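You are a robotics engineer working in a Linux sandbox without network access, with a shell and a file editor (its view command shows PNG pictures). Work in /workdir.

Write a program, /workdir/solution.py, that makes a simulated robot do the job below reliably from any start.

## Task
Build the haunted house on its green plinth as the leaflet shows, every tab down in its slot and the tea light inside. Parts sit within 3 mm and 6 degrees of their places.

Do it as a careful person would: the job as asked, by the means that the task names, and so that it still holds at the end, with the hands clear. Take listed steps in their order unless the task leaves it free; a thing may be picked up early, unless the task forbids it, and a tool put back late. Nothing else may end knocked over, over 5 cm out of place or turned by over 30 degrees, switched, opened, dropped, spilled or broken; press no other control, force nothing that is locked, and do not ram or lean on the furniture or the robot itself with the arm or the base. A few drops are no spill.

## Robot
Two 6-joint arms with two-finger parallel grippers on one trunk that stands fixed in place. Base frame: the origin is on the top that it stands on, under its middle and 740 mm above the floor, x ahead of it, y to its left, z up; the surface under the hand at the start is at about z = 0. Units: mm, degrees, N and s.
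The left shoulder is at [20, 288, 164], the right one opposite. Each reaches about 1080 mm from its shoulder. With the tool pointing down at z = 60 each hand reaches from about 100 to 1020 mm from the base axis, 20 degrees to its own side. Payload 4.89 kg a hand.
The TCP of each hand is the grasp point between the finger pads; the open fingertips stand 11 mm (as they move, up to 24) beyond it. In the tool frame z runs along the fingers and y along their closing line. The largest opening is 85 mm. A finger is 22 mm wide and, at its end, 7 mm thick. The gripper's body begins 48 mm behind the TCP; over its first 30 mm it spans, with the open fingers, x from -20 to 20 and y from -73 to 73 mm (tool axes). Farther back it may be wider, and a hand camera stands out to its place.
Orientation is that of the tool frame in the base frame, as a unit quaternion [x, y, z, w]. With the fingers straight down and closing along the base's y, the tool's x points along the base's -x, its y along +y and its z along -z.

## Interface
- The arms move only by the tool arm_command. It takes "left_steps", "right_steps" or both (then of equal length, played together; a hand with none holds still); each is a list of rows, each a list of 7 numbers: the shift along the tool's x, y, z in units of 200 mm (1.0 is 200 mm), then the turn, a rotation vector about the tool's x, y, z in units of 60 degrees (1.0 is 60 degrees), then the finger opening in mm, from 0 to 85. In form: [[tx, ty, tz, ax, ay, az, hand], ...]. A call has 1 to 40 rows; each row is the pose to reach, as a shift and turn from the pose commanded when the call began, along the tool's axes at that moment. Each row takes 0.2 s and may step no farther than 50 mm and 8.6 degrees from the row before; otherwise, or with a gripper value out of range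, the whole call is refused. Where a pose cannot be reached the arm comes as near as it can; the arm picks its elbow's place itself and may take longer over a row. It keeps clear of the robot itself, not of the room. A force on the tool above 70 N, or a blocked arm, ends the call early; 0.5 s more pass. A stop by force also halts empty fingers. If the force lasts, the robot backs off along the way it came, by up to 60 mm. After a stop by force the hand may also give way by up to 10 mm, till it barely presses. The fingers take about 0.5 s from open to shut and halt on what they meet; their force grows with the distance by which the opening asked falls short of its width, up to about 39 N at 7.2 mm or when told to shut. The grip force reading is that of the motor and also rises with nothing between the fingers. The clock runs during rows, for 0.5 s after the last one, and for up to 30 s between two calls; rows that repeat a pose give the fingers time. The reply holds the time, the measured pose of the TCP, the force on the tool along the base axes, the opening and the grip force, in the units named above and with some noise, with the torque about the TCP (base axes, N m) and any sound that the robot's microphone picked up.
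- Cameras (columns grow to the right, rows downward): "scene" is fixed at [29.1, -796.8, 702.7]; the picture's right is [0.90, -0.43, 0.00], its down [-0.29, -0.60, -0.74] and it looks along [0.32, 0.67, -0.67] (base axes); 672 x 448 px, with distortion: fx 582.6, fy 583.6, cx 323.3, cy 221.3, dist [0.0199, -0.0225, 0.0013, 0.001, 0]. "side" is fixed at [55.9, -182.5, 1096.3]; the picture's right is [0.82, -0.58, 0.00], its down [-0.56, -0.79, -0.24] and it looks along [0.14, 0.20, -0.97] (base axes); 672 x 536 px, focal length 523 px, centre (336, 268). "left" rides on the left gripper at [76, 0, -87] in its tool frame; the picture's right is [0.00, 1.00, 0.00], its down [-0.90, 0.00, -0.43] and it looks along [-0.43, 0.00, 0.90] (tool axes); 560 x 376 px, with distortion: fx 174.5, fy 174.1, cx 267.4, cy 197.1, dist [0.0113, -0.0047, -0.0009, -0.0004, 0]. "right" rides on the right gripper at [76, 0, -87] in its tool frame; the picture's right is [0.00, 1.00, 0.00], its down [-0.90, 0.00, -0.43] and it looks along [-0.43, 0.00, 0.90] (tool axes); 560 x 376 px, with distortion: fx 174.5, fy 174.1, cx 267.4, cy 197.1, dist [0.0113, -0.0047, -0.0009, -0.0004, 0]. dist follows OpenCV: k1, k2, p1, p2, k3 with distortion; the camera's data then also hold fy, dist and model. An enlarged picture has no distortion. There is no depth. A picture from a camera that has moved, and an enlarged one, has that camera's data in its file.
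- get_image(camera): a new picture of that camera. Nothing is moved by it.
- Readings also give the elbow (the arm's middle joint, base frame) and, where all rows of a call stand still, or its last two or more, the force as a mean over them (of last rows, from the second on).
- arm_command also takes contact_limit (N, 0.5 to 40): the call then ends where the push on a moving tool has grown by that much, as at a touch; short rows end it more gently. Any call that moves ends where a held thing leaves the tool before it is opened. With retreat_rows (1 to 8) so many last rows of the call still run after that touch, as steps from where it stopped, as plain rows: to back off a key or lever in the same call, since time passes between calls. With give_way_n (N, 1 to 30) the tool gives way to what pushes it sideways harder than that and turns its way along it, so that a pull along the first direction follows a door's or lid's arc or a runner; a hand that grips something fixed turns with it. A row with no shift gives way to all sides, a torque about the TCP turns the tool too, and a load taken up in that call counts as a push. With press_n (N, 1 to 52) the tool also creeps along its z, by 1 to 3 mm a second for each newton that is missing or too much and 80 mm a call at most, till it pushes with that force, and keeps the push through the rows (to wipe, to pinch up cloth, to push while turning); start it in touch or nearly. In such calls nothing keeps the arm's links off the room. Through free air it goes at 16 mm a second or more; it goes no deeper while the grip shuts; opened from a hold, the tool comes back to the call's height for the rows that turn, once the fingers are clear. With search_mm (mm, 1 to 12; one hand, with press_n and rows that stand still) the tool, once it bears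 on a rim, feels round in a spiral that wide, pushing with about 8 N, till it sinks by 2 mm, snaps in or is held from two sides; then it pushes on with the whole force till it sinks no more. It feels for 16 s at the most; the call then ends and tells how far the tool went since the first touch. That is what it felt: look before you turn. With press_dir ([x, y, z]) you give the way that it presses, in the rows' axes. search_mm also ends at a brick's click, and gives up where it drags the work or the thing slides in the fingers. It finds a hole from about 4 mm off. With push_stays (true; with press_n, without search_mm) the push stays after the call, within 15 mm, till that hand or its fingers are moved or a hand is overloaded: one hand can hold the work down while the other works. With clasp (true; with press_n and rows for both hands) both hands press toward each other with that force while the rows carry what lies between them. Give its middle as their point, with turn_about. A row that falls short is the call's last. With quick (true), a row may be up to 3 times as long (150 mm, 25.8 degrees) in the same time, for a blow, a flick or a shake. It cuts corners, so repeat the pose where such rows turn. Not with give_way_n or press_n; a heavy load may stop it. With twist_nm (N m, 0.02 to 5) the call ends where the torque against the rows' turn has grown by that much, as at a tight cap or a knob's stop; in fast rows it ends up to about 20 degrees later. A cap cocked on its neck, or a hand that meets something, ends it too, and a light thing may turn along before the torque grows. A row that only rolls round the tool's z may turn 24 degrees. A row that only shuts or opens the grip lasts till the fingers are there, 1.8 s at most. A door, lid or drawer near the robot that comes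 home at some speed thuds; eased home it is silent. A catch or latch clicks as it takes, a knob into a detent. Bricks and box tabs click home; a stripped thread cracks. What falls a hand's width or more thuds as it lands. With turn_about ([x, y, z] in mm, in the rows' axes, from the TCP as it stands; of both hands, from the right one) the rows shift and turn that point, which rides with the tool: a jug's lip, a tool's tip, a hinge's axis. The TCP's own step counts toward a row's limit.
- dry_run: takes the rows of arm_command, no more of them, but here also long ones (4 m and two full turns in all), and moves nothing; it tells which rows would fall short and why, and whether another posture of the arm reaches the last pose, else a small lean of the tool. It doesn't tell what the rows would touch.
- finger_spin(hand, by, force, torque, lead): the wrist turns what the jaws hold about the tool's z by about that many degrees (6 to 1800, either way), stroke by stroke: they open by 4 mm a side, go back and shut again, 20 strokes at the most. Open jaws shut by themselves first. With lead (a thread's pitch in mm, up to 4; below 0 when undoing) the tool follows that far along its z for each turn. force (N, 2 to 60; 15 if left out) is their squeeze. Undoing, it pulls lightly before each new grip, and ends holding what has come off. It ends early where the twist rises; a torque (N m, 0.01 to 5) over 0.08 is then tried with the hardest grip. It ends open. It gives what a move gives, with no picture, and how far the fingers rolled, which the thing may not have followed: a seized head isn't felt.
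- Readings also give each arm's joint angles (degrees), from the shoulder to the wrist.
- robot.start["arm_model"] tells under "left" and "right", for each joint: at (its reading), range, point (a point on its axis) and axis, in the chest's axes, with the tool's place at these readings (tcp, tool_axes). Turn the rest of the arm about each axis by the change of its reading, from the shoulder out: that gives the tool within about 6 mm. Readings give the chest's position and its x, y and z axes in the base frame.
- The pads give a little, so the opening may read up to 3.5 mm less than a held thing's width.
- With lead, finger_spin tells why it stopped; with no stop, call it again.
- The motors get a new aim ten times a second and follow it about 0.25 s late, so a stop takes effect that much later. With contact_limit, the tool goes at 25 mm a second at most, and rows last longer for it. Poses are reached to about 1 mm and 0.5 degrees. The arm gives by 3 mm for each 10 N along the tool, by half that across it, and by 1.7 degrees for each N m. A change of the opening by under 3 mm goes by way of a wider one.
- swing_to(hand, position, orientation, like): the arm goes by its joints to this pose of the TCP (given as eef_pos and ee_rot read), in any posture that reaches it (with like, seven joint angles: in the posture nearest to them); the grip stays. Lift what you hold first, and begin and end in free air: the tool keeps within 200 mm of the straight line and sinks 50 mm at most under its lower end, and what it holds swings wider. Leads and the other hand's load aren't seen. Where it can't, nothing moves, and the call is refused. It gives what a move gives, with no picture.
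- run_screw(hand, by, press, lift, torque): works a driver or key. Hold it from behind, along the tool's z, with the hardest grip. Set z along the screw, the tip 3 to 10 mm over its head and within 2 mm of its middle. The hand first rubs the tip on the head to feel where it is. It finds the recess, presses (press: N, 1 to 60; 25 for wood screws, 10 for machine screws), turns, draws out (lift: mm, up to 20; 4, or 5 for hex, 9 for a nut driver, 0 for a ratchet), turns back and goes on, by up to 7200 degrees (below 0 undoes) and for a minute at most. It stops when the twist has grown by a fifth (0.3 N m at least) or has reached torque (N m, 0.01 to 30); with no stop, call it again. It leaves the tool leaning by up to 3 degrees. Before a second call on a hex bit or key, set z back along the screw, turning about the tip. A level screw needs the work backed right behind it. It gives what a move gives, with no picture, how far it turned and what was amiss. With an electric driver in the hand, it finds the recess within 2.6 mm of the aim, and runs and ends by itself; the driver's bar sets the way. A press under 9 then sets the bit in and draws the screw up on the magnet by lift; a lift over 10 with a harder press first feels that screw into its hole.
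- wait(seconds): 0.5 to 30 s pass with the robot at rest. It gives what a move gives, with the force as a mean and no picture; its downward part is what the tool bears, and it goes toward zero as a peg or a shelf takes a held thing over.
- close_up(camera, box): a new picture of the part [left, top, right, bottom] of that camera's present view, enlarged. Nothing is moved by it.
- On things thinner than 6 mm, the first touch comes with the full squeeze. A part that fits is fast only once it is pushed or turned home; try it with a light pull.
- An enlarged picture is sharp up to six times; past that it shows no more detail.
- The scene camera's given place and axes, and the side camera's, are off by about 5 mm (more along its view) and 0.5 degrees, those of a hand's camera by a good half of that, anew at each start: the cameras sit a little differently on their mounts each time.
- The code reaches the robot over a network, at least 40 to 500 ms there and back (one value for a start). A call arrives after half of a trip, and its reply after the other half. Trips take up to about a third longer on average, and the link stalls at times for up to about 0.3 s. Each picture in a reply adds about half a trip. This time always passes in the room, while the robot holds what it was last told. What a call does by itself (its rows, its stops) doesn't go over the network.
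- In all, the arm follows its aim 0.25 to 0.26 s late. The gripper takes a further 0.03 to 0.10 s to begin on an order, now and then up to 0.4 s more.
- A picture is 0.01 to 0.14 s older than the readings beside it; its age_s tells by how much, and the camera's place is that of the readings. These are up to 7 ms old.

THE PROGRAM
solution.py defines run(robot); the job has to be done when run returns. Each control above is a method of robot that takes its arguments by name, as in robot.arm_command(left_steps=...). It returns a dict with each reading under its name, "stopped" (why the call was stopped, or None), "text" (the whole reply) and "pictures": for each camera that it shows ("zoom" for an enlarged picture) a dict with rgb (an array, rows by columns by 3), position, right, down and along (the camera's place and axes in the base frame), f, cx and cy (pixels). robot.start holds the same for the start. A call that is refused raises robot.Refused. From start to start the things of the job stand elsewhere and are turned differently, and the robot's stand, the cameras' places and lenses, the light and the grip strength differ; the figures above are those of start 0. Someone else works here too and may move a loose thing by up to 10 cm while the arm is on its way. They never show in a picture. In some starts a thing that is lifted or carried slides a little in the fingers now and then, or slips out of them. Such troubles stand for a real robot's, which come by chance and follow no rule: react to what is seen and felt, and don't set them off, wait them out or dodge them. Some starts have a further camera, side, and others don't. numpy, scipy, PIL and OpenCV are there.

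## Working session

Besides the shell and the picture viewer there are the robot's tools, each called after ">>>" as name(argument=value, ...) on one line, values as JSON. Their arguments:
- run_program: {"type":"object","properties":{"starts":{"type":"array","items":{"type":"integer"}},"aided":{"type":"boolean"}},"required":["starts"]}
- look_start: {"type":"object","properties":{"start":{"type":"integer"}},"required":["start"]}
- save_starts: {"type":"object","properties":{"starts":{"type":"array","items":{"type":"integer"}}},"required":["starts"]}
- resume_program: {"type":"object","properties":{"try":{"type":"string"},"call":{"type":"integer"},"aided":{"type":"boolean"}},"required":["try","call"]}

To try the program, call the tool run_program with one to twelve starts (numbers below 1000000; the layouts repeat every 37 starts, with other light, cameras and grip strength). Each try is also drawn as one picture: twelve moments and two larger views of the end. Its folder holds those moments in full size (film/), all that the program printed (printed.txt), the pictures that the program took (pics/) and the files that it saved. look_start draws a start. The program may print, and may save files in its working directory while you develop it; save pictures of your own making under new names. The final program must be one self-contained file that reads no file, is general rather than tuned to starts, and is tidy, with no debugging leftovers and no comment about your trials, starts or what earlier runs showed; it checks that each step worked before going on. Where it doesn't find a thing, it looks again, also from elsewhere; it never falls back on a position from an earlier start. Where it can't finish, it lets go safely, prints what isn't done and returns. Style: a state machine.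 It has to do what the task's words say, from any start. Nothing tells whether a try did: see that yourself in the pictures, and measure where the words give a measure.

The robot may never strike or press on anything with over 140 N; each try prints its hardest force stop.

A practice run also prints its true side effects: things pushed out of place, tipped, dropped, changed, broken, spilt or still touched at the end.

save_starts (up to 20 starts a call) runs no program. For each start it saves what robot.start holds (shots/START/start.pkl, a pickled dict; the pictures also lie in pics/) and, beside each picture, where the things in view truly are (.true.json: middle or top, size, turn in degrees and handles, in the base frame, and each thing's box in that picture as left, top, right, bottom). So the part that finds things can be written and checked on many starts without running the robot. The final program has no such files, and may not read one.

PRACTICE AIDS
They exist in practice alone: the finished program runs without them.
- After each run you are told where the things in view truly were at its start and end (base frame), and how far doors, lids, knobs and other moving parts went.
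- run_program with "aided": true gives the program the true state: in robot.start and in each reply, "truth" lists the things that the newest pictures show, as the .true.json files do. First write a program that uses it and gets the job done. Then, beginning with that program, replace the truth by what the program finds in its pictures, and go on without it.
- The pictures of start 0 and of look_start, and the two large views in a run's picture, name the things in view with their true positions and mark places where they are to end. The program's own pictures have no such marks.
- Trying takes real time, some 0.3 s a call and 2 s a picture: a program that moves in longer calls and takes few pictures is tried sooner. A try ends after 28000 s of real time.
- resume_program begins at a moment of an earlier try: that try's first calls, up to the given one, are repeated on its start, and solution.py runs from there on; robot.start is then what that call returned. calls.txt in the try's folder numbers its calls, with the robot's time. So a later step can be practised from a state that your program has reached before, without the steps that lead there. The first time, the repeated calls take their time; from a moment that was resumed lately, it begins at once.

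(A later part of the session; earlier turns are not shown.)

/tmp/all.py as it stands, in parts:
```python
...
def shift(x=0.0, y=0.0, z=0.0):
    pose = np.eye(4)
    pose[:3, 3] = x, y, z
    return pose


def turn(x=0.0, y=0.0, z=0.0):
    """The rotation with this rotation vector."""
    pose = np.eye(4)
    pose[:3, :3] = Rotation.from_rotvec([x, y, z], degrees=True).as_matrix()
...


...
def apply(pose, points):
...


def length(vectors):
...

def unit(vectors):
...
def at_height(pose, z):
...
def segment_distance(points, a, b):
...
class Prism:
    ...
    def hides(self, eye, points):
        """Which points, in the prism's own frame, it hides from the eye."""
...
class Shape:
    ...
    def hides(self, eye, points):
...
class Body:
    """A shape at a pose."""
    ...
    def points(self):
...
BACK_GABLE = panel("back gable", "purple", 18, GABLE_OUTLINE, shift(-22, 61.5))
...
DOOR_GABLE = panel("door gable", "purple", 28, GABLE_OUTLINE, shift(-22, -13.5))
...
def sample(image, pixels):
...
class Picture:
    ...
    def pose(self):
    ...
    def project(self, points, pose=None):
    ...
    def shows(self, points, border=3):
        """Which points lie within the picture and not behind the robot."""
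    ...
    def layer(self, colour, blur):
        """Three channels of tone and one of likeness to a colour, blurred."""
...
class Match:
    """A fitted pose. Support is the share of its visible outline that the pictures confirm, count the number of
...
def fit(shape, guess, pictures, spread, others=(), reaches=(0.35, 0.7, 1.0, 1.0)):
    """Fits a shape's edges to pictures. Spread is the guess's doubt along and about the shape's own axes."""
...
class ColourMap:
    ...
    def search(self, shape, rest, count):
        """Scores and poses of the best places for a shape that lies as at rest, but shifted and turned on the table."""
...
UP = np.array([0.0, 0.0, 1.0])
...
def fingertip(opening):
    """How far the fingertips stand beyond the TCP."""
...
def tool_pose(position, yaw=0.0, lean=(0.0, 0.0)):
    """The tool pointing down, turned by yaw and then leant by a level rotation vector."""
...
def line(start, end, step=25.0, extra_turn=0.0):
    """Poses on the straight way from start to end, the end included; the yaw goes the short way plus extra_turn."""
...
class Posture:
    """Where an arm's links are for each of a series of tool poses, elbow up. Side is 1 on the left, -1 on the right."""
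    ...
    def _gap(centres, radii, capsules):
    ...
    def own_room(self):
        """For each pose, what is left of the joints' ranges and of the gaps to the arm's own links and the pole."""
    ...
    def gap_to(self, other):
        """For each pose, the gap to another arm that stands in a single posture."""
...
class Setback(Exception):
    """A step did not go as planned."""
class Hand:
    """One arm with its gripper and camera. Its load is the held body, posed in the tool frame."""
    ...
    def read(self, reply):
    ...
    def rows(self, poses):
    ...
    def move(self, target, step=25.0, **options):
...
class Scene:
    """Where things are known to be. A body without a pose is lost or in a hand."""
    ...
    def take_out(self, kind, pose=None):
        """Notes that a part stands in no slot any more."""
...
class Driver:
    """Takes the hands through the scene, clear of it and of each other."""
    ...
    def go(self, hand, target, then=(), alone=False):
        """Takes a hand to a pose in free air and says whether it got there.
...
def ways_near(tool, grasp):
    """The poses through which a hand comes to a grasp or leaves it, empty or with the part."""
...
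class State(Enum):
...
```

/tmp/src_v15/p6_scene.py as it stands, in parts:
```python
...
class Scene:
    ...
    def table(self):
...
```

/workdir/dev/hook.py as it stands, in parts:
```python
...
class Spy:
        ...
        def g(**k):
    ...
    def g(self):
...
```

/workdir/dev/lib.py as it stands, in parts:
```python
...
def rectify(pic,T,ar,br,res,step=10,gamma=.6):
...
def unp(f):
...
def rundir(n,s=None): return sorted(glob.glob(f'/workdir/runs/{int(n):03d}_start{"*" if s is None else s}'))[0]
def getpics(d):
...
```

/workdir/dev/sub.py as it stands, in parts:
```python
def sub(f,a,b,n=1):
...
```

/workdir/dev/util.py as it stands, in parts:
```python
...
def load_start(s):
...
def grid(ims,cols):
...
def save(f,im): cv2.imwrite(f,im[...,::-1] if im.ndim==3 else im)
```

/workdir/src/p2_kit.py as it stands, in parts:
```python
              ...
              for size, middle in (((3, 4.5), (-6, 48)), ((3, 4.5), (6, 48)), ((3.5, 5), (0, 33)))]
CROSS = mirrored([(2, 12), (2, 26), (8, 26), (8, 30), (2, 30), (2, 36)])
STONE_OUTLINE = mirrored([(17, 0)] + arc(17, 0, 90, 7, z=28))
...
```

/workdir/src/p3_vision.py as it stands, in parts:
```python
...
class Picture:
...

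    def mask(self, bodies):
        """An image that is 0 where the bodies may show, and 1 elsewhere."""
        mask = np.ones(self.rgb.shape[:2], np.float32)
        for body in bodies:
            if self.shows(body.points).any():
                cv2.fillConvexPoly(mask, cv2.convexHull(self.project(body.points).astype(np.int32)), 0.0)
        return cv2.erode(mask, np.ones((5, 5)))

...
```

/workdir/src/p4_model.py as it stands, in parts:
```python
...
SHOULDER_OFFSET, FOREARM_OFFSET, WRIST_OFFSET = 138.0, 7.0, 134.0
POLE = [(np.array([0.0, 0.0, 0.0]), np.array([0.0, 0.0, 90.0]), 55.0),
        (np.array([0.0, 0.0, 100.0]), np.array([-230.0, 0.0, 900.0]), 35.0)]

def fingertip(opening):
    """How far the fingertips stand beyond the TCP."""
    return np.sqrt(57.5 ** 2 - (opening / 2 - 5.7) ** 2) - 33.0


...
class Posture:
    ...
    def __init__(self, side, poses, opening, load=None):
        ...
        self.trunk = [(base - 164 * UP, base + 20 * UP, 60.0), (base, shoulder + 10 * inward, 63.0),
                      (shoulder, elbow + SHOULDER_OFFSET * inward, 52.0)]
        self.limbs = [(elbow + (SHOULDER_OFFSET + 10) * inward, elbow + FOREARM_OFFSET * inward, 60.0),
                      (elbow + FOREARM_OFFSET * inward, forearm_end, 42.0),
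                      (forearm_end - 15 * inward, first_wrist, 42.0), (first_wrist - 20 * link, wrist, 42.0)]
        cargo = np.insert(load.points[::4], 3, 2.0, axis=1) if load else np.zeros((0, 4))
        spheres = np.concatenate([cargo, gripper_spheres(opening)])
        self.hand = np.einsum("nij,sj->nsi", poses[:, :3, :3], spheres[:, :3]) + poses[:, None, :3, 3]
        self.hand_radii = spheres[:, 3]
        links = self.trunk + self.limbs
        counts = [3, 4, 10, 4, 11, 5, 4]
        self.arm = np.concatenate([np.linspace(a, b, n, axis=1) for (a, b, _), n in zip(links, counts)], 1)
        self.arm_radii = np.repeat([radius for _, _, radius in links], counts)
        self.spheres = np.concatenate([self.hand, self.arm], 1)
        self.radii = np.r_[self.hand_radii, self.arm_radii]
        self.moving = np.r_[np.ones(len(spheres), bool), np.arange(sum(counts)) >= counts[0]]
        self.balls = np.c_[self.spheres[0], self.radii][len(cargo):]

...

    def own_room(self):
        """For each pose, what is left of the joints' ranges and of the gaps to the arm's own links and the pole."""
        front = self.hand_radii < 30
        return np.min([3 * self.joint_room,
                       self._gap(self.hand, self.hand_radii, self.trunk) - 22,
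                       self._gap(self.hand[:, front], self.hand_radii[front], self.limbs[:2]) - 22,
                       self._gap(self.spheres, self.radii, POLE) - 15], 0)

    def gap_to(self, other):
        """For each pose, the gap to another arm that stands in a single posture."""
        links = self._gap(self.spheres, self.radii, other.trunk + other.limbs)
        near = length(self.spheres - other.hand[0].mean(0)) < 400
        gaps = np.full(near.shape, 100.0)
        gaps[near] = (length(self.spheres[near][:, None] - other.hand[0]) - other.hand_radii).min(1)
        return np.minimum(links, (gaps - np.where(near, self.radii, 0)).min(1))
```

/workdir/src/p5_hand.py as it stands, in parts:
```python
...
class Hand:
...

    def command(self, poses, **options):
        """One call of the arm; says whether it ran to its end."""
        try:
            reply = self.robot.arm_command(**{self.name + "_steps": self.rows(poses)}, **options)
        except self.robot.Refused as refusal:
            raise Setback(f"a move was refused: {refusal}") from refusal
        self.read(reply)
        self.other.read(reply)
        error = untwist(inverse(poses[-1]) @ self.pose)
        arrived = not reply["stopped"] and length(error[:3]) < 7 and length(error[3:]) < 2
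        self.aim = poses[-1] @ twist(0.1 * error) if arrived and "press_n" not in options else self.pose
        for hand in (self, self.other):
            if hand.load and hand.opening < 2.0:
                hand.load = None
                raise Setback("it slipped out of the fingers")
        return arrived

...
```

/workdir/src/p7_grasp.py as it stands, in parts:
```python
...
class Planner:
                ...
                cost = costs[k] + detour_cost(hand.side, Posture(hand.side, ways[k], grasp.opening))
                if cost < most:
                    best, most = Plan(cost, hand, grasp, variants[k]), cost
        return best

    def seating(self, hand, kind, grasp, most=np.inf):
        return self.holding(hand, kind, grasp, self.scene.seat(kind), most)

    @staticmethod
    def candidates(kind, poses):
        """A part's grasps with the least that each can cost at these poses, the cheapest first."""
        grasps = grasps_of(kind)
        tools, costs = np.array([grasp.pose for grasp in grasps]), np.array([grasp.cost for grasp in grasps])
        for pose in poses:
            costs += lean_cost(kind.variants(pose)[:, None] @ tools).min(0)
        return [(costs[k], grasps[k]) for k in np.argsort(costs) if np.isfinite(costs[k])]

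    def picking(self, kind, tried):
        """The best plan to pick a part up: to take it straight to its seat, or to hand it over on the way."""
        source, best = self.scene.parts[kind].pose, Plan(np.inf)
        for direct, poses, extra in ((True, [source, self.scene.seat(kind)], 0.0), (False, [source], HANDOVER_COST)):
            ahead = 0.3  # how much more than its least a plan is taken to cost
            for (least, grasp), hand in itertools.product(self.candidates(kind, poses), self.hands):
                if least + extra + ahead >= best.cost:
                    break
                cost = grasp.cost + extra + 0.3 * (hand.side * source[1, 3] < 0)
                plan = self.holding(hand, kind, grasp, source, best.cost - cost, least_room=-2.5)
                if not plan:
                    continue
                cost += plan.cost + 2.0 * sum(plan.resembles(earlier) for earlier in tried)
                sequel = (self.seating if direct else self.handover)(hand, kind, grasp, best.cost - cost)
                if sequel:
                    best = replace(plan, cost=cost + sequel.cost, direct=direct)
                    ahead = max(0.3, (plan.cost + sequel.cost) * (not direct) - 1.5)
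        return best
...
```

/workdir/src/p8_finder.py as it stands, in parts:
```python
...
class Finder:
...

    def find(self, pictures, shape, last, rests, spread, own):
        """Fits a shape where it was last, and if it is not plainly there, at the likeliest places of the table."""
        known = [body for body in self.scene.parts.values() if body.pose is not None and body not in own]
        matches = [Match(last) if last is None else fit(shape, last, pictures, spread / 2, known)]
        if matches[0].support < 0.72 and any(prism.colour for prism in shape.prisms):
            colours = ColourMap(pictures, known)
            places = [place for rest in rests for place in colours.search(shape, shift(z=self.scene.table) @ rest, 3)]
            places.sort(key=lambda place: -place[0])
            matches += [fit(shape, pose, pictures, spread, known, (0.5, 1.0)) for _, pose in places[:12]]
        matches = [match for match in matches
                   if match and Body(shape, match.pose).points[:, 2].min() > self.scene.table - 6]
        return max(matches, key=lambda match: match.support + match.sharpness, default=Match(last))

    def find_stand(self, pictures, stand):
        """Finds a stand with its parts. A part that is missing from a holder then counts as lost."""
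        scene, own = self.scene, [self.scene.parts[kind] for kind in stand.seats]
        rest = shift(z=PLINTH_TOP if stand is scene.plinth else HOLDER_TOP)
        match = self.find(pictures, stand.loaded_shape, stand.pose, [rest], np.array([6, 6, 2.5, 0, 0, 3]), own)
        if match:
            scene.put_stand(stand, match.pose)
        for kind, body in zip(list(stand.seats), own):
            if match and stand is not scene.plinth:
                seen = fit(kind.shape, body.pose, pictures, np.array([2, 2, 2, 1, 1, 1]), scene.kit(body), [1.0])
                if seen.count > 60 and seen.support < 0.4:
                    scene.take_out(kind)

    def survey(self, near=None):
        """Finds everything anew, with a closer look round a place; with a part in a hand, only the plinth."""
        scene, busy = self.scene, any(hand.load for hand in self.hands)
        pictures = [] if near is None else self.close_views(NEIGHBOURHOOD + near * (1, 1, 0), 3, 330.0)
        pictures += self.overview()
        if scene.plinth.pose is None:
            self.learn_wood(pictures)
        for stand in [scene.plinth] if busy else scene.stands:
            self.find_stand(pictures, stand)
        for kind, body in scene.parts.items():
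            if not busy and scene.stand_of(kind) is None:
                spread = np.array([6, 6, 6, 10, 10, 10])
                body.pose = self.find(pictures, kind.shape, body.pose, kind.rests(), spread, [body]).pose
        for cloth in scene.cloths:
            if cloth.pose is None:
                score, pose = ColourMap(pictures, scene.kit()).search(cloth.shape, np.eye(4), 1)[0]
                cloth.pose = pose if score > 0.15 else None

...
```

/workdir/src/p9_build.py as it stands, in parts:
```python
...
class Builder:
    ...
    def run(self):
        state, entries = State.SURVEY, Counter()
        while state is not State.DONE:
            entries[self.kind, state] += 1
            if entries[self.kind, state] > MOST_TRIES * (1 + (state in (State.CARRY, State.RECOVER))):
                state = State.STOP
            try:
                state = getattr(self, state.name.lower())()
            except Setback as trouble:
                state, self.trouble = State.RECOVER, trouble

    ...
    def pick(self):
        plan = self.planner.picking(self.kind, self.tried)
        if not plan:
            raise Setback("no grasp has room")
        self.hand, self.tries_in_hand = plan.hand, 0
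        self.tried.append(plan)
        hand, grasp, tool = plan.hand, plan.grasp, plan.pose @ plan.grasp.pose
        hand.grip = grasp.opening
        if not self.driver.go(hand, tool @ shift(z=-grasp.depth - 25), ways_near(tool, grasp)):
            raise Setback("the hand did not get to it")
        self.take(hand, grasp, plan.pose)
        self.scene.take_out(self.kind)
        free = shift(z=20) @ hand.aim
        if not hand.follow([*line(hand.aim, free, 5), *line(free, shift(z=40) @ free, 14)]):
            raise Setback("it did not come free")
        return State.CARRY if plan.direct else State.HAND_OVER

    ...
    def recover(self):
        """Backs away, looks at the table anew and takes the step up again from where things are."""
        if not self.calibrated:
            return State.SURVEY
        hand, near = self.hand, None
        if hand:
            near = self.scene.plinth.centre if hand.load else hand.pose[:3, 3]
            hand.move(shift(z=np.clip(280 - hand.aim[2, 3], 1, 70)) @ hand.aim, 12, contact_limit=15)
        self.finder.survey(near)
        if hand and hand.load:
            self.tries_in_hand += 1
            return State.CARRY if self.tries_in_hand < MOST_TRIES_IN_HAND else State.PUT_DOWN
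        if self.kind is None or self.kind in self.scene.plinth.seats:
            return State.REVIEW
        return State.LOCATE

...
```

```bash
cd /workdir; grep -n -B3 -A12 "dry_run" dev/base.py | head -40; cat dev/e11.py | head -50; cut -c1-330 runs/011_start3/printed.txt | head -20
```

```text
28-        print(s.name, 'to', np.round(p,1), 'err', s.p-p, Rot.from_matrix(s.R@R.T).as_rotvec(degrees=True), 'F', r[s.name+'_ft_force'], 'op', r[s.name+'_opening'], r['stopped'], r['time_s'])
29-        return r
30-    def dry(s,p,R,step=45.,astep=8.):
31:        r=s.robot.dry_run(**{s.name+'_steps': s.rows(np.array(p,float),R,s.g,step,astep)})
32-        return r
33-def project(c, P):
34-    P = np.atleast_2d(P) - c['position']
35-    x, y, z = P @ c['right'], P @ c['down'], P @ c['along']
36-    return np.c_[c['cx'] + c['f']*x/z, c['cy'] + c.get('fy', c['f'])*y/z]
37-def handcam(r, name):
38-    p = np.array(r[name+'_eef_pos']); R = Rot.from_quat(r[name+'_ee_rot']).as_matrix()
39-    return dict(position=p+R@[76,0,-87], right=R@[0,1,0], down=R@[-.9028,0,-.4302], along=R@[-.4302,0,.9028], f=174.5, cx=267.4, cy=197.1)
40-def zoom(robot, name, c, P, rad):
41-    u = project(c, P)[0]; d = (np.array(P)-c['position'])@c['along']
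42-    h = min(188,max(rad*c['f']/d, 31)); w = h*560/376
43-    l = np.clip(u[0]-w,0,560-2*w); t=np.clip(u[1]-h,0,376-2*h)
np.set_printoptions(precision=2,suppress=True,linewidth=170)
def run(robot):
    L,R=Hand(robot,'left',1),Hand(robot,'right',-1); L.other,R.other=R,L
    scene=Scene(); D=Driver(scene)
    P=shift(330,0,260)@turn(z=0)@turn(x=45)   # part frame: z toward -y/up, y toward +y/up
    for name,oa,ob,gb,sa in (('face',23,20,DOWN,0),('edge',23,50,turn(z=90)@DOWN,0),('face cam',23,20,DOWN,180)):
        A=P@shift(0,0,-12)@turn(x=-90)@turn(z=90+sa)@DOWN@shift(z=-21)
        L.grip=oa; R.grip=ob
        B=lambda z: P@shift(0,0,z)@gb@shift(z=-fingertip(ob))
        print(name,'own',L.posture_at(A).own_room(),R.posture_at(B(20)).own_room(),A[:3,2],A[:3,0])
        try:
            D.go(R,B(130)); D.go(L,A)
        except Setback as e: print(e); continue
        for z in (60,45,35,28,22,16,10,5):
            t=robot.dry_run(right_steps=R.rows([B(z)]))['text']
            print(' ',z,'gap',R.gap_to_other(R.posture_at(B(z))),t[:230].replace('\n',' '))
        for z in (40,25,15,8):
            ok=R.move(B(z),10); print('  moved',z,ok,untwist(inverse(B(z))@R.pose),untwist(inverse(A)@L.pose),R.force)
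        robot.get_image(camera='scene')
        R.move(B(130))
right to [ 380. -380.  250.] err [-0.8  0.1 -0.4] [-0.16  0.16  0.  ] F [0.3, 0.8, -0.4] op 85.2 None 3.0
right to [ 285.8 -357.5  178.4] err [15.77 -0.59  9.71] [ -2.55  -2.03 -11.95] F [0.8, 0.1, 0.9] op 85.2 None 5.6
right to [ 380. -380.  250.] err [-3.  -1.2  1.2] [-0.08 -0.08 -0.16] F [0.4, 0.5, 0.3] op 85.2 None 8.8
left to [325.3 217.1 183.4] err [ 1.53 -1.04 -0.89] [-0.09 -0.04  0.05] F [-0.5, -0.4, 1.0] op 85.4 None 13.2
left to [330. 100. 250.] err [-2.   0.8  1.8] [0.   0.11 0.  ] F [-0.6, 0.1, 0.5] op 85.4 None 17.5
left to [180.6 -90.2 121.4] err [-0.27  2.42 -1.89] [ 0.07 -0.   -0.11] F [0.6, 0.0, 0.0] op 85.4 None 21.3
left to [330. 150. 300.] err [ 2.3 -0.8 -1.3] [-0.36 -0.16  0.03] F [0.5, 0.6, -0.8] op 85.4 None 23.6
right to [ 273. -245.  200.] err [ 0.9 -2.1 -0.3] [-0.24 -0.08  0.  ] F [0.2, 0.1, -0.8] op 24.7 None 25.0
right to [ 273. -245.  130.] err [0.4 1.9 0.6] [0.49 0.16 0.  ] F [-0.1, -0.1, -0.2] op 24.7 None 26.3
right to [ 273. -245.  130.] err [ 0.6  0.5 -0.3] [0.   0.16 0.  ] F [0.6, -0.6, 0.9] op 24.7 None 27.3
right to [ 273. -245.  130.] err [-0.6 -0.6 -0.3] [0.   0.16 0.  ] F [0.0, -0.1, 0.3] op 24.7 None 28.3
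right to [ 273. -245.  130.] err [ 0.4  0.4 -0.4] [ 0.08 -0.41  0.  ] F [0.2, 0.7, -0.3] op 24.7 None 29.3
right to [ 273. -245.  106.] err [ 0.2  0.4 14.1] [0.   0.16 0.  ] F [-4.2, -1.0, 38.3] op 25.9 None 31.0
right to [ 273.2 -244.6  120.1] err [-0.9 -0.6  0.6] [-0.32 -0.16 -0.  ] F [-1.2, -0.1, 1.6] op 0.1 stopped in row 1 (right hand): the force on the tool passed its limit at 70 N (the readings are from after the stop); the commanded pose is now the measured one 32.4
[ 272.3 -245.2  120.7]
right to [ 273. -245.  130.] err [-0.1 -0.3 -0.1] [ 0.08 -0.08  0.  ] F [-0.7, 0.8, -1.0] op 0.1 None 33.4
right to [330. -60. 290.] err [3.4 0.3 0.5] [-0.   -0.16  0.  ] F [-0.1, 0.5, 0.4] op 0.1 None 35.4
left to [330.   85.9 290. ] err [0.3  0.53 1.28] [ 0.33 -0.13 -0.31] F [0.0, -0.7, -0.3] op 85.4 None 37.9
right to [330. -60. 290.] err [-2.7 -0.6 -0.3] [-0.11  0.46  0.11] F [-0.1, -1.0, -0.3] op 0.1 None 41.2
right to [330. -60. 290.] err [-0.1  0.4  0.1] [ 0.32 -0.16  0.  ] F [-0.7, 0.3, -0.5] op 0.1 None 44.8
```

```bash
cd /workdir; cat dev/build.py; cat > dev/e12.py <<'E'
import pickle,re,time
def run(robot):
    L,R=Hand(robot,'left',1),Hand(robot,'right',-1); L.other,R.other=R,L
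    scene=Scene(); D=Driver(scene); rng=np.random.default_rng(int(L.pose[0,3]*10)); out=[]; t0=time.time()
    for hand,park,n in ((L,(400,-540,330),260),(R,(120,230,440),130),(R,(300,700,330),110)):
        D.go(hand.other,tool_pose(park)); D.go(hand,tool_pose((380,300 if hand is L else 100,300)))
        k=0
        while k<n and time.time()-t0<500:
            a=rng.uniform(-110,50); u=np.array([np.cos(np.radians(a)),np.sin(np.radians(a)),0]); z=rng.uniform(20,160)
            lean=rng.normal(size=2); lean=unit(lean)*rng.choice([0,15,30,45]); yaw=rng.uniform(-180,180); hand.grip=float(rng.choice([5,23,55,85]))
            poses=np.array([tool_pose(np.array([60,420,z])+r*u,yaw,lean) for r in np.arange(420,60,-10)])
            po=Posture(hand.side,poses,hand.grip); g=np.minimum(po.own_room()+22,po.gap_to(hand.other.posture))
            free=np.flatnonzero(g<60); i=(free[0] if len(free) else len(g))-1
            if i<0 or i+6>=len(poses) or po.joint_room[i:i+7].min()<3 or g[i:i+9].min()>25: continue
            way=list(line(hand.aim,at_height(poses[i],300),150))
            if np.abs(np.diff(Posture(hand.side,np.array([hand.aim,*way]),20).roll)).max()>100: continue
            way+=[poses[i],poses[min(i+9,len(poses)-1)]]
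            try: r=robot.dry_run(**{hand.name+'_steps':hand.rows(way)})
            except robot.Refused as e: print(e); k+=1; continue
            out.append(dict(side=hand.side,a=way[-2],b=way[-1],n=len(way),grip=hand.grip,other=hand.other.pose,text=r['text'],keys={x:y for x,y in r.items() if x not in('text','pictures')})); k+=1
    pickle.dump(out,open('dry.pkl','wb')); print(len(out),time.time()-t0,out[0]['keys']); print(out[0]['text'])
E
python3 dev/build.py dev/e12.py
```

```text
# build.py [hook] ["OPT dict"]  -> solution.py
import sys,glob
src=''.join(open(p).read() for p in sorted(glob.glob('/workdir/src/p*.py')))
for a in sys.argv[1:]:
    src+='\n\n'+(open(a).read() if a.endswith('.py') else 'OPT=dict(%s)\n'%a)
compile(src,'s','exec')
open('/workdir/solution.py','w').write(src)
```

>>> run_program(starts=[6])

```text
start 6: the program ran to its end; ended at 208 s after 506 calls; force stops 0; side effects: none; picture: runs/018_start6/film.png
truly, at the start (base frame, mm): house plinth middle [366.0, 33.0, 15.0], turned -12.0 degrees; back gable middle [310.0, 400.0, 67.0], turned -90.0 degrees; side wall middle [236.0, 400.0, 44.0], turned -90.0 degrees; door gable middle [310.0, 280.0, 67.0], turned -90.0 degrees; bare tree middle [310.0, -315.0, 54.0], turned -90.0 degrees; ghost figure middle [310.0, -398.0, 41.0], turned -90.0 degrees; gravestone middle [236.0, -400.0, 32.0], turned -90.0 degrees; picket fence middle [236.0, -318.0, 27.0], turned -90.0 degrees; side wall middle [236.0, 280.0, 44.0], turned -90.0 degrees; battery tea light middle [184.0, 383.0, 18.0], turned -139.0 degrees; house roof middle [179.0, -169.0, 48.0], turned 117.0 degrees; purple t-shirt middle [482.0, -405.0, 36.0], its own corners (two of the hem, then the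 upper outer ends) [[482.0, -325.0, 2.0], [493.0, -398.0, 2.0], [390.0, -452.0, 1.0], [565.0, -350.0, 1.0]], the middle of its top edge [469.0, -487.0, 5.0], 19% lying open; haunted house leaflet middle [626.0, -17.0, 133.0], turned -89.0 degrees; orange t-shirt middle [478.0, 425.0, 36.0], its own corners (two of the hem, then the upper outer ends) [[478.0, 345.0, 2.0], [467.0, 418.0, 2.0], [570.0, 472.0, 1.0], [395.0, 370.0, 1.0]], the middle of its top edge [491.0, 507.0, 5.0], 20% lying open; figure holder middle [273.0, -280.0, 8.0], turned -90.0 degrees; wall holder middle [273.0, 300.0, 8.0], turned -90.0 degrees
truly, at the end (base frame, mm): house plinth middle [366.0, 33.0, 15.0], turned -12.0 degrees; back gable middle [310.0, 400.0, 67.0], turned -90.0 degrees; side wall middle [236.0, 400.0, 44.0], turned -90.0 degrees; door gable middle [310.0, 280.0, 67.0], turned -90.0 degrees; bare tree middle [310.0, -315.0, 54.0], turned -90.0 degrees; ghost figure middle [310.0, -398.0, 41.0], turned -90.0 degrees; gravestone middle [236.0, -400.0, 32.0], turned -90.0 degrees; picket fence middle [236.0, -318.0, 27.0], turned -90.0 degrees; side wall middle [236.0, 280.0, 44.0], turned -90.0 degrees; battery tea light middle [184.0, 383.0, 18.0], turned -139.0 degrees; house roof middle [179.0, -169.0, 48.0], turned 117.0 degrees; haunted house leaflet middle [626.0, -17.0, 133.0], turned -89.0 degrees; wall holder middle [273.0, 300.0, 8.0], turned -90.0 degrees; orange t-shirt middle [478.0, 425.0, 36.0], its own corners (two of the hem, then the upper outer ends) [[478.0, 345.0, 2.0], [467.0, 418.0, 2.0], [570.0, 472.0, 1.0], [395.0, 370.0, 1.0]], the middle of its top edge [491.0, 507.0, 5.0], 20% lying open
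500 274.1762099266052 {'stopped': None, 'left hand would fall short': "row 6 (row 6: the arm would meet the robot's body; short by 43.0 mm and 0.0 degrees; no clear posture reaches the last pose from here; it does with the tool turned by [-2.0, 15.0, 0.0] degrees about the base axes)"}
left hand would fall short: row 6 (row 6: the arm would meet the robot's body; short by 43.0 mm and 0.0 degrees; no clear posture reaches the last pose from here; it does with the tool turned by [-2.0, 15.0, 0.0] degrees about the base axes)
```

```bash
cd /workdir; ls runs/018_start6; cat > /tmp/v3.py <<'E'
exec(open('/workdir/dev/lib.py').read())
import re
D=pickle.load(open(rundir(18,6)+'/dry.pkl','rb'))
C=Counter(); B=[]
for d in D:
    t=d['text']; m=re.search(r"short: (.*?) \(row (\d+): (.*?); short by ([\d.]+) mm and ([\d.]+)",t)
    if not m: C[t[:60]]+=1; continue
    C[(d['side'],m[3],int(m[2])==d['n'])]+=1
    if int(m[2])==d['n'] and float(m[5])<1:
        u=unit(d['a'][:3,3]-d['b'][:3,3]); B.append(dict(d,T=shift(*(u*float(m[4])))@d['b'],why=m[3]))
for k,v in C.most_common(): print(v,k)
pickle.dump(B,open('/tmp/B.pkl','wb'))
for side in (1,-1):
  for why in set(b['why'] for b in B):
    rows=[]
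    for b in B:
        if b['side']!=side or b['why']!=why: continue
        p=Posture(side,b['T'],b['grip']); o=p if side==1 else Posture(1,b['other'],85)
        g=[p._gap(p.hand,p.hand_radii,[c])[0] for c in o.trunk]; rows.append([min(g),np.argmin(g),b['grip']])
    if rows:
        rows=np.array(rows); print(side,why,len(rows))
        for k in range(3):
            r=rows[rows[:,1]==k]
            if len(r): print('   ',k,len(r),np.percentile(r[:,0],[0,10,50,90,100]).round(1),[np.median(r[r[:,2]==g,0]).round() for g in (5,23,55,85) if (r[:,2]==g).any()])
E
python3 /tmp/v3.py
```

```text
calls.txt
dry.pkl
film
film.png
pics
printed.txt
solution.py
246 (1, "the arm would meet the robot's body", True)
107 (-1, 'the arm would meet the other arm', True)
87 (-1, 'the arm would meet the other arm', False)
39 every row is in reach
11 (-1, "the arm would meet the robot's body", True)
10 (-1, 'joint 3 at its end (1 is at the shoulder)', False)
1 the arm would meet the robot's body 246
    0 9 [26.1 26.5 35.6 57.2 57.3] [np.float64(45.0), np.float64(44.0), np.float64(29.0)]
    1 237 [ 5.5 14.9 26.3 43.7 54.4] [np.float64(36.0), np.float64(30.0), np.float64(26.0), np.float64(20.0)]
-1 the arm would meet the other arm 107
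    0 10 [14.8 17.5 26.  39.9 43.4] [np.float64(31.0), np.float64(22.0), np.float64(15.0), np.float64(20.0)]
    1 82 [  1.3   8.   17.7  39.2 130.9] [np.float64(20.0), np.float64(19.0), np.float64(13.0), np.float64(15.0)]
    2 15 [-4.  13.7 30.1 34.8 37.2] [np.float64(37.0), np.float64(31.0), np.float64(23.0), np.float64(30.0)]
-1 the arm would meet the robot's body 11
    0 10 [24.1 27.3 36.1 61.7 66.4] [np.float64(45.0), np.float64(35.0), np.float64(50.0), np.float64(33.0)]
    1 1 [20.9 20.9 20.9 20.9 20.9] [np.float64(21.0)]
```

```bash
cd /workdir; cat > /tmp/v4.py <<'E'
exec(open('/workdir/dev/lib.py').read())
B=pickle.load(open('/tmp/B.pkl','rb'))
S=[]
for b in B:
    p=Posture(b['side'],b['T'],b['grip']); o=p if b['side']==1 else Posture(1,b['other'],85)
    if b['side']==1 or 'body' in b['why']: S.append((b,p,o))
T=np.array([b['T'] for b,p,o in S])
# fixed-opening comparison
for op in (5,55,85):
    g=np.array([min(Posture(b['side'],b['T'],op)._gap(Posture(b['side'],b['T'],op).hand,p.hand_radii,[c])[0] for c in o.trunk) for b,p,o in S]); print(op,np.percentile(g,[0,10,50,90,100]).round(1))
caps=[(np.array([o.trunk[k][0][0] for b,p,o in S]),np.array([o.trunk[k][1][0] for b,p,o in S])) for k in range(3)]
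inward=unit(caps[1][1]-caps[1][0]); base=caps[1][0]
def model(v,detail=False):
    z0,r0,z1,r1,cx,cz,rc,fy,fz,rf,b0,b1,b2,top,ext=v
    sp=[(0,0,z,r0) for z in np.linspace(z0,-100,8)]+[(0,0,z,r1) for z in np.linspace(z1,-260,10)]+[(cx,0,cz,rc),(0,fy,fz,rf),(0,-fy,fz,rf)]
    sp=np.array(sp); c=np.einsum('nij,sj->nsi',T[:,:3,:3],sp[:,:3])+T[:,None,:3,3]
    cs=[(base-164*UP,base+top*UP,60+b0),(base,base+ext*inward,63+b1),(caps[2][0],caps[2][1],52+b2)]
    G=np.array([segment_distance(c,a[:,None],b[:,None])-sp[:,3]-r for a,b,r in cs])
    if detail: return G
    return G.min((0,2))
best=None; rng=np.random.default_rng(0)
v0=np.array([-20,70,-130,65,80,-100,45,50,-50,45,0,0,0,20,148.])
for k in range(12):
    r=least_squares(lambda v:np.r_[model(v),0.01*(v-v0)],v0+rng.normal(size=15)*12*(k>0),loss='soft_l1',f_scale=2)
    if best is None or r.cost<best.cost: best=r
print(best.x.round(1)); e=model(best.x); print(np.percentile(e,[0,2,10,50,90,98,100]).round(1))
G=model(best.x,True); idx=[np.unravel_index(G[:,n].argmin(),G[:,n].shape) for n in range(len(S))]
print(sorted(Counter((int(a),int(b)) for a,b in idx).items()))
E
python3 /tmp/v4.py
```

```text
5 [ 7.  16.9 33.5 49.  66.4]
55 [ 7.  15.8 27.1 37.8 50.5]
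85 [ 0.2 12.1 21.2 28.8 46.3]
[  25.4   22.7 -130.    65.    69.2 -106.8   65.6   54.8  -30.8   58.6   12.2  -22.7   -1.6 -117.1  148. ]
[-14.3  -9.5  -5.3  -0.1   7.   11.5  18.1]
[((0, 0), 7), ((0, 19), 15), ((0, 20), 12), ((1, 18), 2), ((1, 19), 17), ((1, 20), 22), ((2, 18), 52), ((2, 19), 57), ((2, 20), 73)]
```

```bash
cd /workdir; cat >> /tmp/v4.py <<'E'
print('----')
def boxd(P,c,h): 
    q=np.abs(P-c)-h; return length(np.maximum(q,0))+np.minimum(q.max(-1),0)
Ti=np.linalg.inv(T); up=unit(caps[2][1]-caps[2][0])
def model2(v,detail=False):
    fy,fz,fx,hz,cx,cz,chx,chy,chz,m,rp,top,ra,ext=v
    cs=[(base-164*UP,base+top*UP,rp),(base-100*UP,base+20*UP,60),(base+38*inward,base+ext*inward,60),(caps[2][0],caps[2][0]+400*up,50)]
    G=[]
    for a,b,r in cs:
        P=np.linspace(a,b,30,axis=1); P=np.einsum('nij,nsj->nsi',Ti[:,:3,:3],P)+Ti[:,None,:3,3]
        G.append([boxd(P,np.array([0,0,fz]),np.abs([fx,fy,hz])).min(1)-r-m,boxd(P,np.array([cx,0,cz]),np.abs([chx,chy,chz])).min(1)-r-m,(segment_distance(P,np.array([0,0,-110.]),np.array([0,0,-260.]))-ra).min(1)-r-m])
    G=np.array(G)
    return G if detail else G.min((0,1))
best=None; v0=np.array([73,-40,20,50,80,-100,20,20,20,15,75,-100,40,158.])
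for k in range(12):
    r=least_squares(lambda v:np.r_[model2(v),0.01*(v-v0)],v0+rng.normal(size=len(v0))*10*(k>0),loss='soft_l1',f_scale=2)
    if best is None or r.cost<best.cost: best=r
print(best.x.round(1)); e=model2(best.x); print(np.percentile(e,[0,2,10,50,90,98,100]).round(1))
G=model2(best.x,True); idx=[np.unravel_index(G[:,:,n].argmin(),G[:,:,n].shape) for n in range(len(S))]
print(sorted(Counter((int(a),int(b)) for a,b in idx).items()))
E
python3 /tmp/v4.py | sed -n '/----/,$p'
```

```text
----
[  55.5  -58.8   -0.    29.3   73.2 -115.4    3.5    3.4   13.6   44.7   88.2 -122.4   42.6  140.5]
[-21.7 -15.8  -8.8   0.3   7.   10.3  13.6]
[((0, 0), 31), ((1, 0), 11), ((2, 0), 168), ((2, 1), 47)]
```

```bash
cd /workdir; cat dev/sub.py; cat > /tmp/e.py <<'E'
import sys; sys.path.insert(0,'/workdir/dev')
from sub import sub
sub('2','''CROSS = mirrored''','''DOORWAY = np.array(list(itertools.product((-9, -5, 5, 9), (-3, 3), range(4, 30, 4))), float)
CROSS = mirrored''')
sub('3','''    def mask(self, bodies):''','''    def likeness_at(self, colour, points, bodies):
        """How well the picture fits a colour at those of the points that neither robot nor bodies hide."""
        seen = self.shows(points) & ~np.any([body.hides(self.pose[:3, 3], points) for body in bodies], 0)
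        return sample(self.layer(colour, 0), self.project(points)[None])[0, seen, 3]

    def mask(self, bodies):''')
sub('8','''    def find(self, pictures, shape, last, rests, spread, own):
        """Fits a shape where it was last, and if it is not plainly there, at the likeliest places of the table."""
        known = [body for body in self.scene.parts.values() if body.pose is not None and body not in own]
        matches = [Match(last) if last is None else fit(shape, last, pictures, spread / 2, known)]
        if matches[0].support < 0.72 and any(prism.colour for prism in shape.prisms):''','''    @staticmethod
    def is_other_gable(shape, pose, pictures, others):
        """The gables have nearly the same outline; it is the orange door that tells them apart."""
        if shape not in (BACK_GABLE.shape, DOOR_GABLE.shape):
            return False
        orange = np.concatenate([picture.likeness_at("orange", apply(pose, DOORWAY), [Body(shape, pose), *others])
                                 for picture in pictures])
        return len(orange) > 8 and (orange.mean() > 0.3) != (shape is DOOR_GABLE.shape)

    def find(self, pictures, shape, last, rests, spread, own):
        """Fits a shape where it was last, and if it is not plainly there, at the likeliest places of the table."""
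        known = [body for body in self.scene.parts.values() if body.pose is not None and body not in own]

        def plausible(match):
            return (match and Body(shape, match.pose).points[:, 2].min() > self.scene.table - 6
                    and not self.is_other_gable(shape, match.pose, pictures, known))

        matches = [Match(last) if last is None else fit(shape, last, pictures, spread / 2, known)]
        if not (plausible(matches[0]) and matches[0].support > 0.72) and any(shape.colours):''')
sub('8','''        matches = [match for match in matches
                   if match and Body(shape, match.pose).points[:, 2].min() > self.scene.table - 6]
        return max(matches, key=lambda match: match.support + match.sharpness, default=Match(last))''','''        return max(filter(plausible, matches), key=lambda match: match.support + match.sharpness, default=Match(last))''')
sub('8','''A part that is missing from a holder then counts as lost."""''','''A part that does not stand in its holder then counts as loose."""''')
sub('8','''                    scene.take_out(kind)
''','''                    scene.take_out(kind, body.pose)
''')
sub('8','''        for kind, body in scene.parts.items():
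            if not busy''','''        for kind, body in sorted(scene.parts.items(), key=lambda item: item[1].pose is None):
            if not busy''')
sub('4','''        self.hand_radii = spheres[:, 3]
''','''        self.hand_radii = spheres[:, 3]
        self.open_fingers = np.einsum("nij,sj->nsi", poses[:, :3, :3], OPEN_FINGERS) + poses[:, None, :3, 3]
''')
sub('4','''def fingertip(opening):''','''def fingertip(opening):''')
sub('4','''POLE = [''','''OPEN_FINGERS = np.array([(0, side * y, z) for side in (1, -1) for y, z in ((44, 0), (62, -42), (60, -85))], float)
POLE = [''')
sub('4','''    def own_room(self):''','''    def _trunk_gap(self, arm):
        """The hand's gap to an arm's trunk, from which the robot keeps as far as if the fingers were open."""
        return np.minimum(self._gap(self.hand, self.hand_radii, arm.trunk), self._gap(self.open_fingers, 12, arm.trunk))

    def own_room(self):''')
sub('4','''        return np.min([3 * self.joint_room,
                       self._gap(self.hand, self.hand_radii, self.trunk) - 22,''','''        return np.min([3 * self.joint_room, self._trunk_gap(self) - 22,''')
sub('4','''        links = self._gap(self.spheres, self.radii, other.trunk + other.limbs)
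''','''        links = np.minimum(self._gap(self.spheres, self.radii, other.trunk + other.limbs), self._trunk_gap(other) + 3)
''')
sub('5','''    def command(self, poses, **options):''','''    def reaches(self, poses):
        """Whether the arm would get through these poses, without moving it."""
        return "fall short" not in self.robot.dry_run(**{self.name + "_steps": self.rows(poses)})["text"]

    def command(self, poses, **options):''')
sub('9','''        if not self.driver.go(hand, tool @ shift(z=-grasp.depth - 25), ways_near(tool, grasp)):
            raise Setback("the hand did not get to it")
''','''        if not (self.driver.go(hand, tool @ shift(z=-grasp.depth - 25), ways_near(tool, grasp))
                and hand.reaches([tool @ shift(z=1), shift(z=20) @ tool, shift(z=60) @ tool])):
            self.tried += [plan, plan]
            self.trouble = "the hand did not get to it"
            return State.PICK
''')
sub('9','''            hand.move(shift(z=np.clip(280 - hand.aim[2, 3], 1, 70)) @ hand.aim, 12, contact_limit=15)
''','''            if not hand.move(shift(z=np.clip(280 - hand.aim[2, 3], 1, 70)) @ hand.aim, 12, contact_limit=15):
                hand.move(hand.aim @ shift(z=-60), 12, contact_limit=15)
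''')
sub('9','''(state in (State.CARRY, State.RECOVER))''','''(state in (State.PICK, State.CARRY, State.RECOVER))''')
E
python3 /tmp/e.py; cat /tmp/u5.py; cat /tmp/t7.py
```

```text
def sub(f,a,b,n=1):
    f=f if f.startswith('/') else __import__('glob').glob('/workdir/src/p%s_*.py'%f)[0]
    s=open(f).read(); assert a in s,(f,a); open(f,'w').write(s.replace(a,b,n))
exec(open('/workdir/dev/lib.py').read())
exec(open('/workdir/dev/fake.py').read())
for s in map(int,sys.argv[1:]):
    scene,D,hands,T=fake(s); b=scene.parts[TEA_LIGHT]; P=Planner(scene,hands)
    if s==13: b.pose=shift(199,353,9)@turn(y=-28)
    t=time.time(); p=P.picking(TEA_LIGHT,[])
    if not p: print(s,'NONE',time.time()-t); continue
    tool=p.pose@p.grasp.pose
    print(s,p.hand.name,p.direct,'cost %.1f'%p.cost,'depth',p.grasp.depth,'gc %.1f'%p.grasp.cost,yaw_and_lean(tool),scene.room(Posture(p.hand.side,ways_near(tool,p.grasp),p.grasp.opening),b),'%.0fs'%(time.time()-t),flush=True)
exec(open('/workdir/dev/lib.py').read())
exec(open('/workdir/dev/fake.py').read())
for s in map(int,sys.argv[1:]):
    try: scene,D,hands,T=fake(s)
    except KeyError as e: print(s,'missing',e); continue
    P=Planner(scene,hands); out=[]; t=time.time()
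    for k in STEPS:
        p=P.picking(k,[])
        if not p: out.append(k.name[:5]+':NONE')
        else: out.append('%s:%s%s w%d l%d c%.1f'%(k.name[:5],p.hand.name[0],'' if p.direct else '*HAND*',p.grasp.width,40*lean_cost(p.pose@p.grasp.pose),p.cost))
        scene.take_out(k,scene.seat(k)); scene.plinth.seats[k]=k.seat
    print(s,round(time.time()-t),'|'.join(out),flush=True)
```

```bash
cd /workdir; export OMP_NUM_THREADS=1; (python3 /tmp/u5.py 6 10 13 16 24 > /tmp/o1 2>&1 &) ; python3 /tmp/t7.py 27 28 29 30 31 32 33 34 35 36 2>&1 | cut -c1-260; cat /tmp/o1
```

```text
27 16 tea l:l w37 l0 c3.5|back :l w5 l0 c0.4|left :l w5 l0 c0.3|right:r w5 l0 c2.1|door :l w5 l0 c0.5|roof:r w5 l0 c1.0|ghost:r w5 l0 c0.5|tree:r w5 l0 c0.6|fence:r w60 l15 c2.4|grave:r w34 l15 c2.6
28 17 tea l:l w37 l15 c4.7|back :l w5 l0 c0.4|left :l w5 l0 c0.3|right:r w5 l15 c1.7|door :l w5 l0 c0.4|roof:l w5 l0 c4.1|ghost:r w5 l0 c0.4|tree:r w5 l0 c0.7|fence:r w60 l15 c2.4|grave:r w34 l15 c2.6
29 12 tea l:l w37 l0 c3.6|back :l w5 l0 c0.4|left :l w5 l0 c0.3|right:l w5 l29 c2.8|door :l w5 l0 c0.4|roof:r w5 l0 c1.0|ghost:r w5 l0 c0.4|tree:r w5 l0 c0.7|fence:r w60 l15 c2.3|grave:r w34 l15 c2.8
30 11 tea l:l w37 l0 c3.5|back :l w5 l0 c0.4|left :l w5 l15 c1.4|right:r w5 l15 c3.0|door :l w5 l0 c0.4|roof:r w5 l0 c1.0|ghost:r w5 l0 c0.5|tree:r w5 l0 c0.6|fence:r w60 l15 c2.5|grave:r w5 l15 c2.3
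31 12 tea l:l w37 l0 c3.5|back :l w5 l0 c0.4|left :l w5 l0 c0.3|right:l w5 l29 c2.3|door :l w5 l0 c0.4|roof:r w5 l0 c0.9|ghost:r w5 l0 c0.4|tree:r w5 l0 c0.7|fence:r w60 l15 c2.5|grave:r w34 l15 c2.6
32 7 tea l:l w37 l0 c3.5|back :l w5 l0 c0.4|left :l w5 l0 c0.3|right:l w5 l15 c1.4|door :l w5 l0 c0.5|roof:r w5 l0 c0.9|ghost:r w5 l0 c0.4|tree:r w5 l0 c0.6|fence:r w60 l15 c2.7|grave:r w34 l15 c2.6
33 10 tea l:l w37 l0 c3.5|back :l w5 l0 c0.4|left :l w5 l0 c0.3|right:r w5 l0 c2.0|door :l w5 l0 c0.4|roof:l w5 l0 c0.9|ghost:r w5 l0 c0.4|tree:r w5 l0 c0.7|fence:r w60 l15 c2.4|grave:r w34 l15 c2.6
34 35 tea l:NONE|back :l w5 l0 c0.4|left :l w5 l0 c0.3|right:r w5 l15 c1.7|door :l w5 l0 c0.4|roof:r w5 l0 c0.9|ghost:r w5 l0 c0.3|tree:r w5 l0 c0.6|fence:r w60 l15 c3.0|grave:r w34 l15 c2.7
35 18 tea l:l w37 l15 c4.7|back :l w5 l0 c0.4|left :l w5 l15 c1.4|right:r w5 l15 c3.1|door :l w5 l0 c0.4|roof:r w5 l0 c0.9|ghost:r w5 l0 c0.8|tree:r w5 l0 c0.6|fence:r w60 l15 c2.3|grave:r w5 l15 c2.4
36 12 tea l:l w37 l15 c4.7|back :l w5 l0 c0.4|left :l w5 l0 c0.3|right:r w5 l0 c2.0|door :l w5 l0 c0.4|roof:r w5 l0 c1.0|ghost:r w5 l0 c0.3|tree:r w5 l0 c0.7|fence:r w60 l15 c2.4|grave:r w34 l15 c2.6
6 right True cost 8.2 depth 20.524893707193858 gc 3.8 (np.float64(161.0), array([ 4.88, 14.18])) [ 2.    1.7   1.76 10.76  7.08 18.99 34.31 40.  ] 25s
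10 right True cost 8.3 depth 18.524893707193858 gc 3.7 (np.float64(167.99999999999997), array([ 3.12, 14.67])) [ 5.    5.65  8.81 16.45 11.93 18.73 19.27 16.46] 22s
13 right True cost 7.3 depth 19.01475313238932 gc 3.7 (np.float64(153.61722059436994), array([14.48, -1.4 ])) [ 5.67  9.79 16.39 19.35 13.59 18.31 33.03 40.  ] 22s
16 right True cost 8.8 depth 18.524893707193858 gc 4.6 (np.float64(176.00000000000003), array([ 1.05, 14.96])) [ 2.53  4.87  9.95 16.23 11.19 25.68 38.3  40.  ] 36s
24 right True cost 8.1 depth 20.524893707193858 gc 3.8 (np.float64(-168.0), array([-3.12, 14.67])) [ 2.24  1.82  1.62  9.77  7.12 17.77 25.23 10.36] 21s
```

```bash
cd /workdir; cat > /tmp/v5.py <<'E'
exec(open('/workdir/dev/lib.py').read())
for s in (34,6,10,13,16,24):
    d,T=load_start(s); print(s,{k:(np.round(v['centre']),round(v.get('yaw',0))) for k,v in T.items() if k in('battery tea light','wall holder','house plinth','side wall','house roof')})
d,T=load_start(34); print(d['pictures'].keys())
ims=[np.asarray(d['pictures'][k]['rgb']) for k in d['pictures'] if k in('side','scene','left')]
save('/tmp/a.png',grid([cv2.resize(i,(560,400)) for i in ims[:2]],2))
E
python3 /tmp/v5.py
```

```text
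34 {'battery tea light': (array([180., 383.,  18.]), -111), 'house plinth': (array([344.,  19.,  15.]), 177), 'house roof': (array([ 171., -198.,   48.]), -77), 'side wall': (array([226., 397.,  44.]), -90), 'wall holder': (array([264., 298.,   8.]), -90)}
6 {'battery tea light': (array([184., 383.,  18.]), -139), 'house plinth': (array([366.,  33.,  15.]), -12), 'house roof': (array([ 179., -169.,   48.]), 117), 'side wall': (array([236., 280.,  44.]), -90), 'wall holder': (array([273., 300.,   8.]), -90)}
10 {'battery tea light': (array([172., 456.,  18.]), 18), 'house plinth': (array([377.,   8.,  15.]), -28), 'house roof': (array([ 244., -188.,   48.]), 7), 'side wall': (array([236., 280.,  44.]), -90), 'wall holder': (array([273., 300.,   8.]), -90)}
13 {'battery tea light': (array([191., 353.,  25.]), 5), 'house plinth': (array([226.,  18.,  15.]), 164), 'house roof': (array([ 323., -197.,   48.]), -19), 'side wall': (array([236., 280.,  44.]), -90), 'wall holder': (array([273., 300.,   8.]), -90)}
16 {'battery tea light': (array([161., 364.,  18.]), 146), 'house plinth': (array([398.,   5.,  15.]), -2), 'house roof': (array([201.,  80.,  40.]), -169), 'side wall': (array([232., 274.,  44.]), -90)}
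24 {'battery tea light': (array([191., 424.,  18.]), -48), 'house plinth': (array([362.,  19.,  15.]), -1), 'house roof': (array([ 356., -170.,   48.]), -1), 'side wall': (array([235., 273.,  44.]), -91), 'wall holder': (array([273., 292.,   8.]), -91)}
dict_keys(['scene', 'right', 'left', 'side'])
```

View /tmp/a.png

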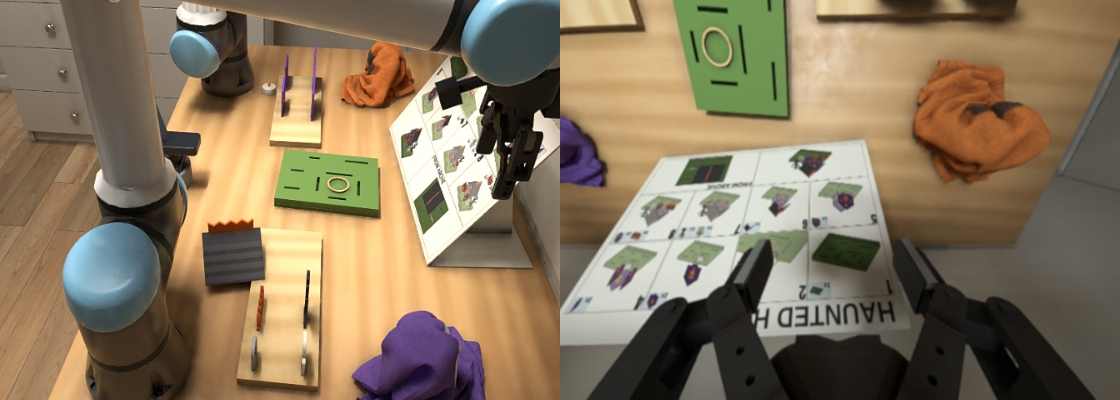

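```bash
cd /workdir; cat > /tmp/v2.py <<'E'
exec(open('/workdir/dev/lib.py').read())
ims=[]
for run,st,n in ((17,1,17),(17,1,29),(17,6,41)):
    d=rundir(run,st); P=getpics(d); F=unp(d+'/fits.pkl')
    f=[f for f in F if f['pics'] and f['pics'][-1]==n and f['name']=='tea light'][-1]
    for k in (0,1):
        p=P[f['pics'][k]]; p.tool=f['tools'][k]; p.camera.mount=f['mounts'][k]
        v=p.pose[:3,3]-f['pose'][:3,3]; el=np.degrees(np.arcsin(unit(v)[2]))
        if el<55: ims.append(rectify(p,shift(*f['pose'][:3,3])@turn(z=np.degrees(np.arctan2(v[1],v[0]))+90),(-22,22),(-2,44),0.15,5,0.8)); print(el)
save('/tmp/a.png',grid(ims[:3],3))
d,T=load_start(34); print(T['battery tea light'])
E
python3 /tmp/v2.py
```

```text
46.74286961004638
47.45737768958805
46.996658843943585
47.10715501178872
47.32196152146808
{'name': 'battery tea light', 'centre': [180.0, 383.0, 18.0], 'size': [37.0, 37.0, 36.0], 'yaw': -111.0, 'tilt': 0, 'foot_top_z': [0.0, 36.0]}
```

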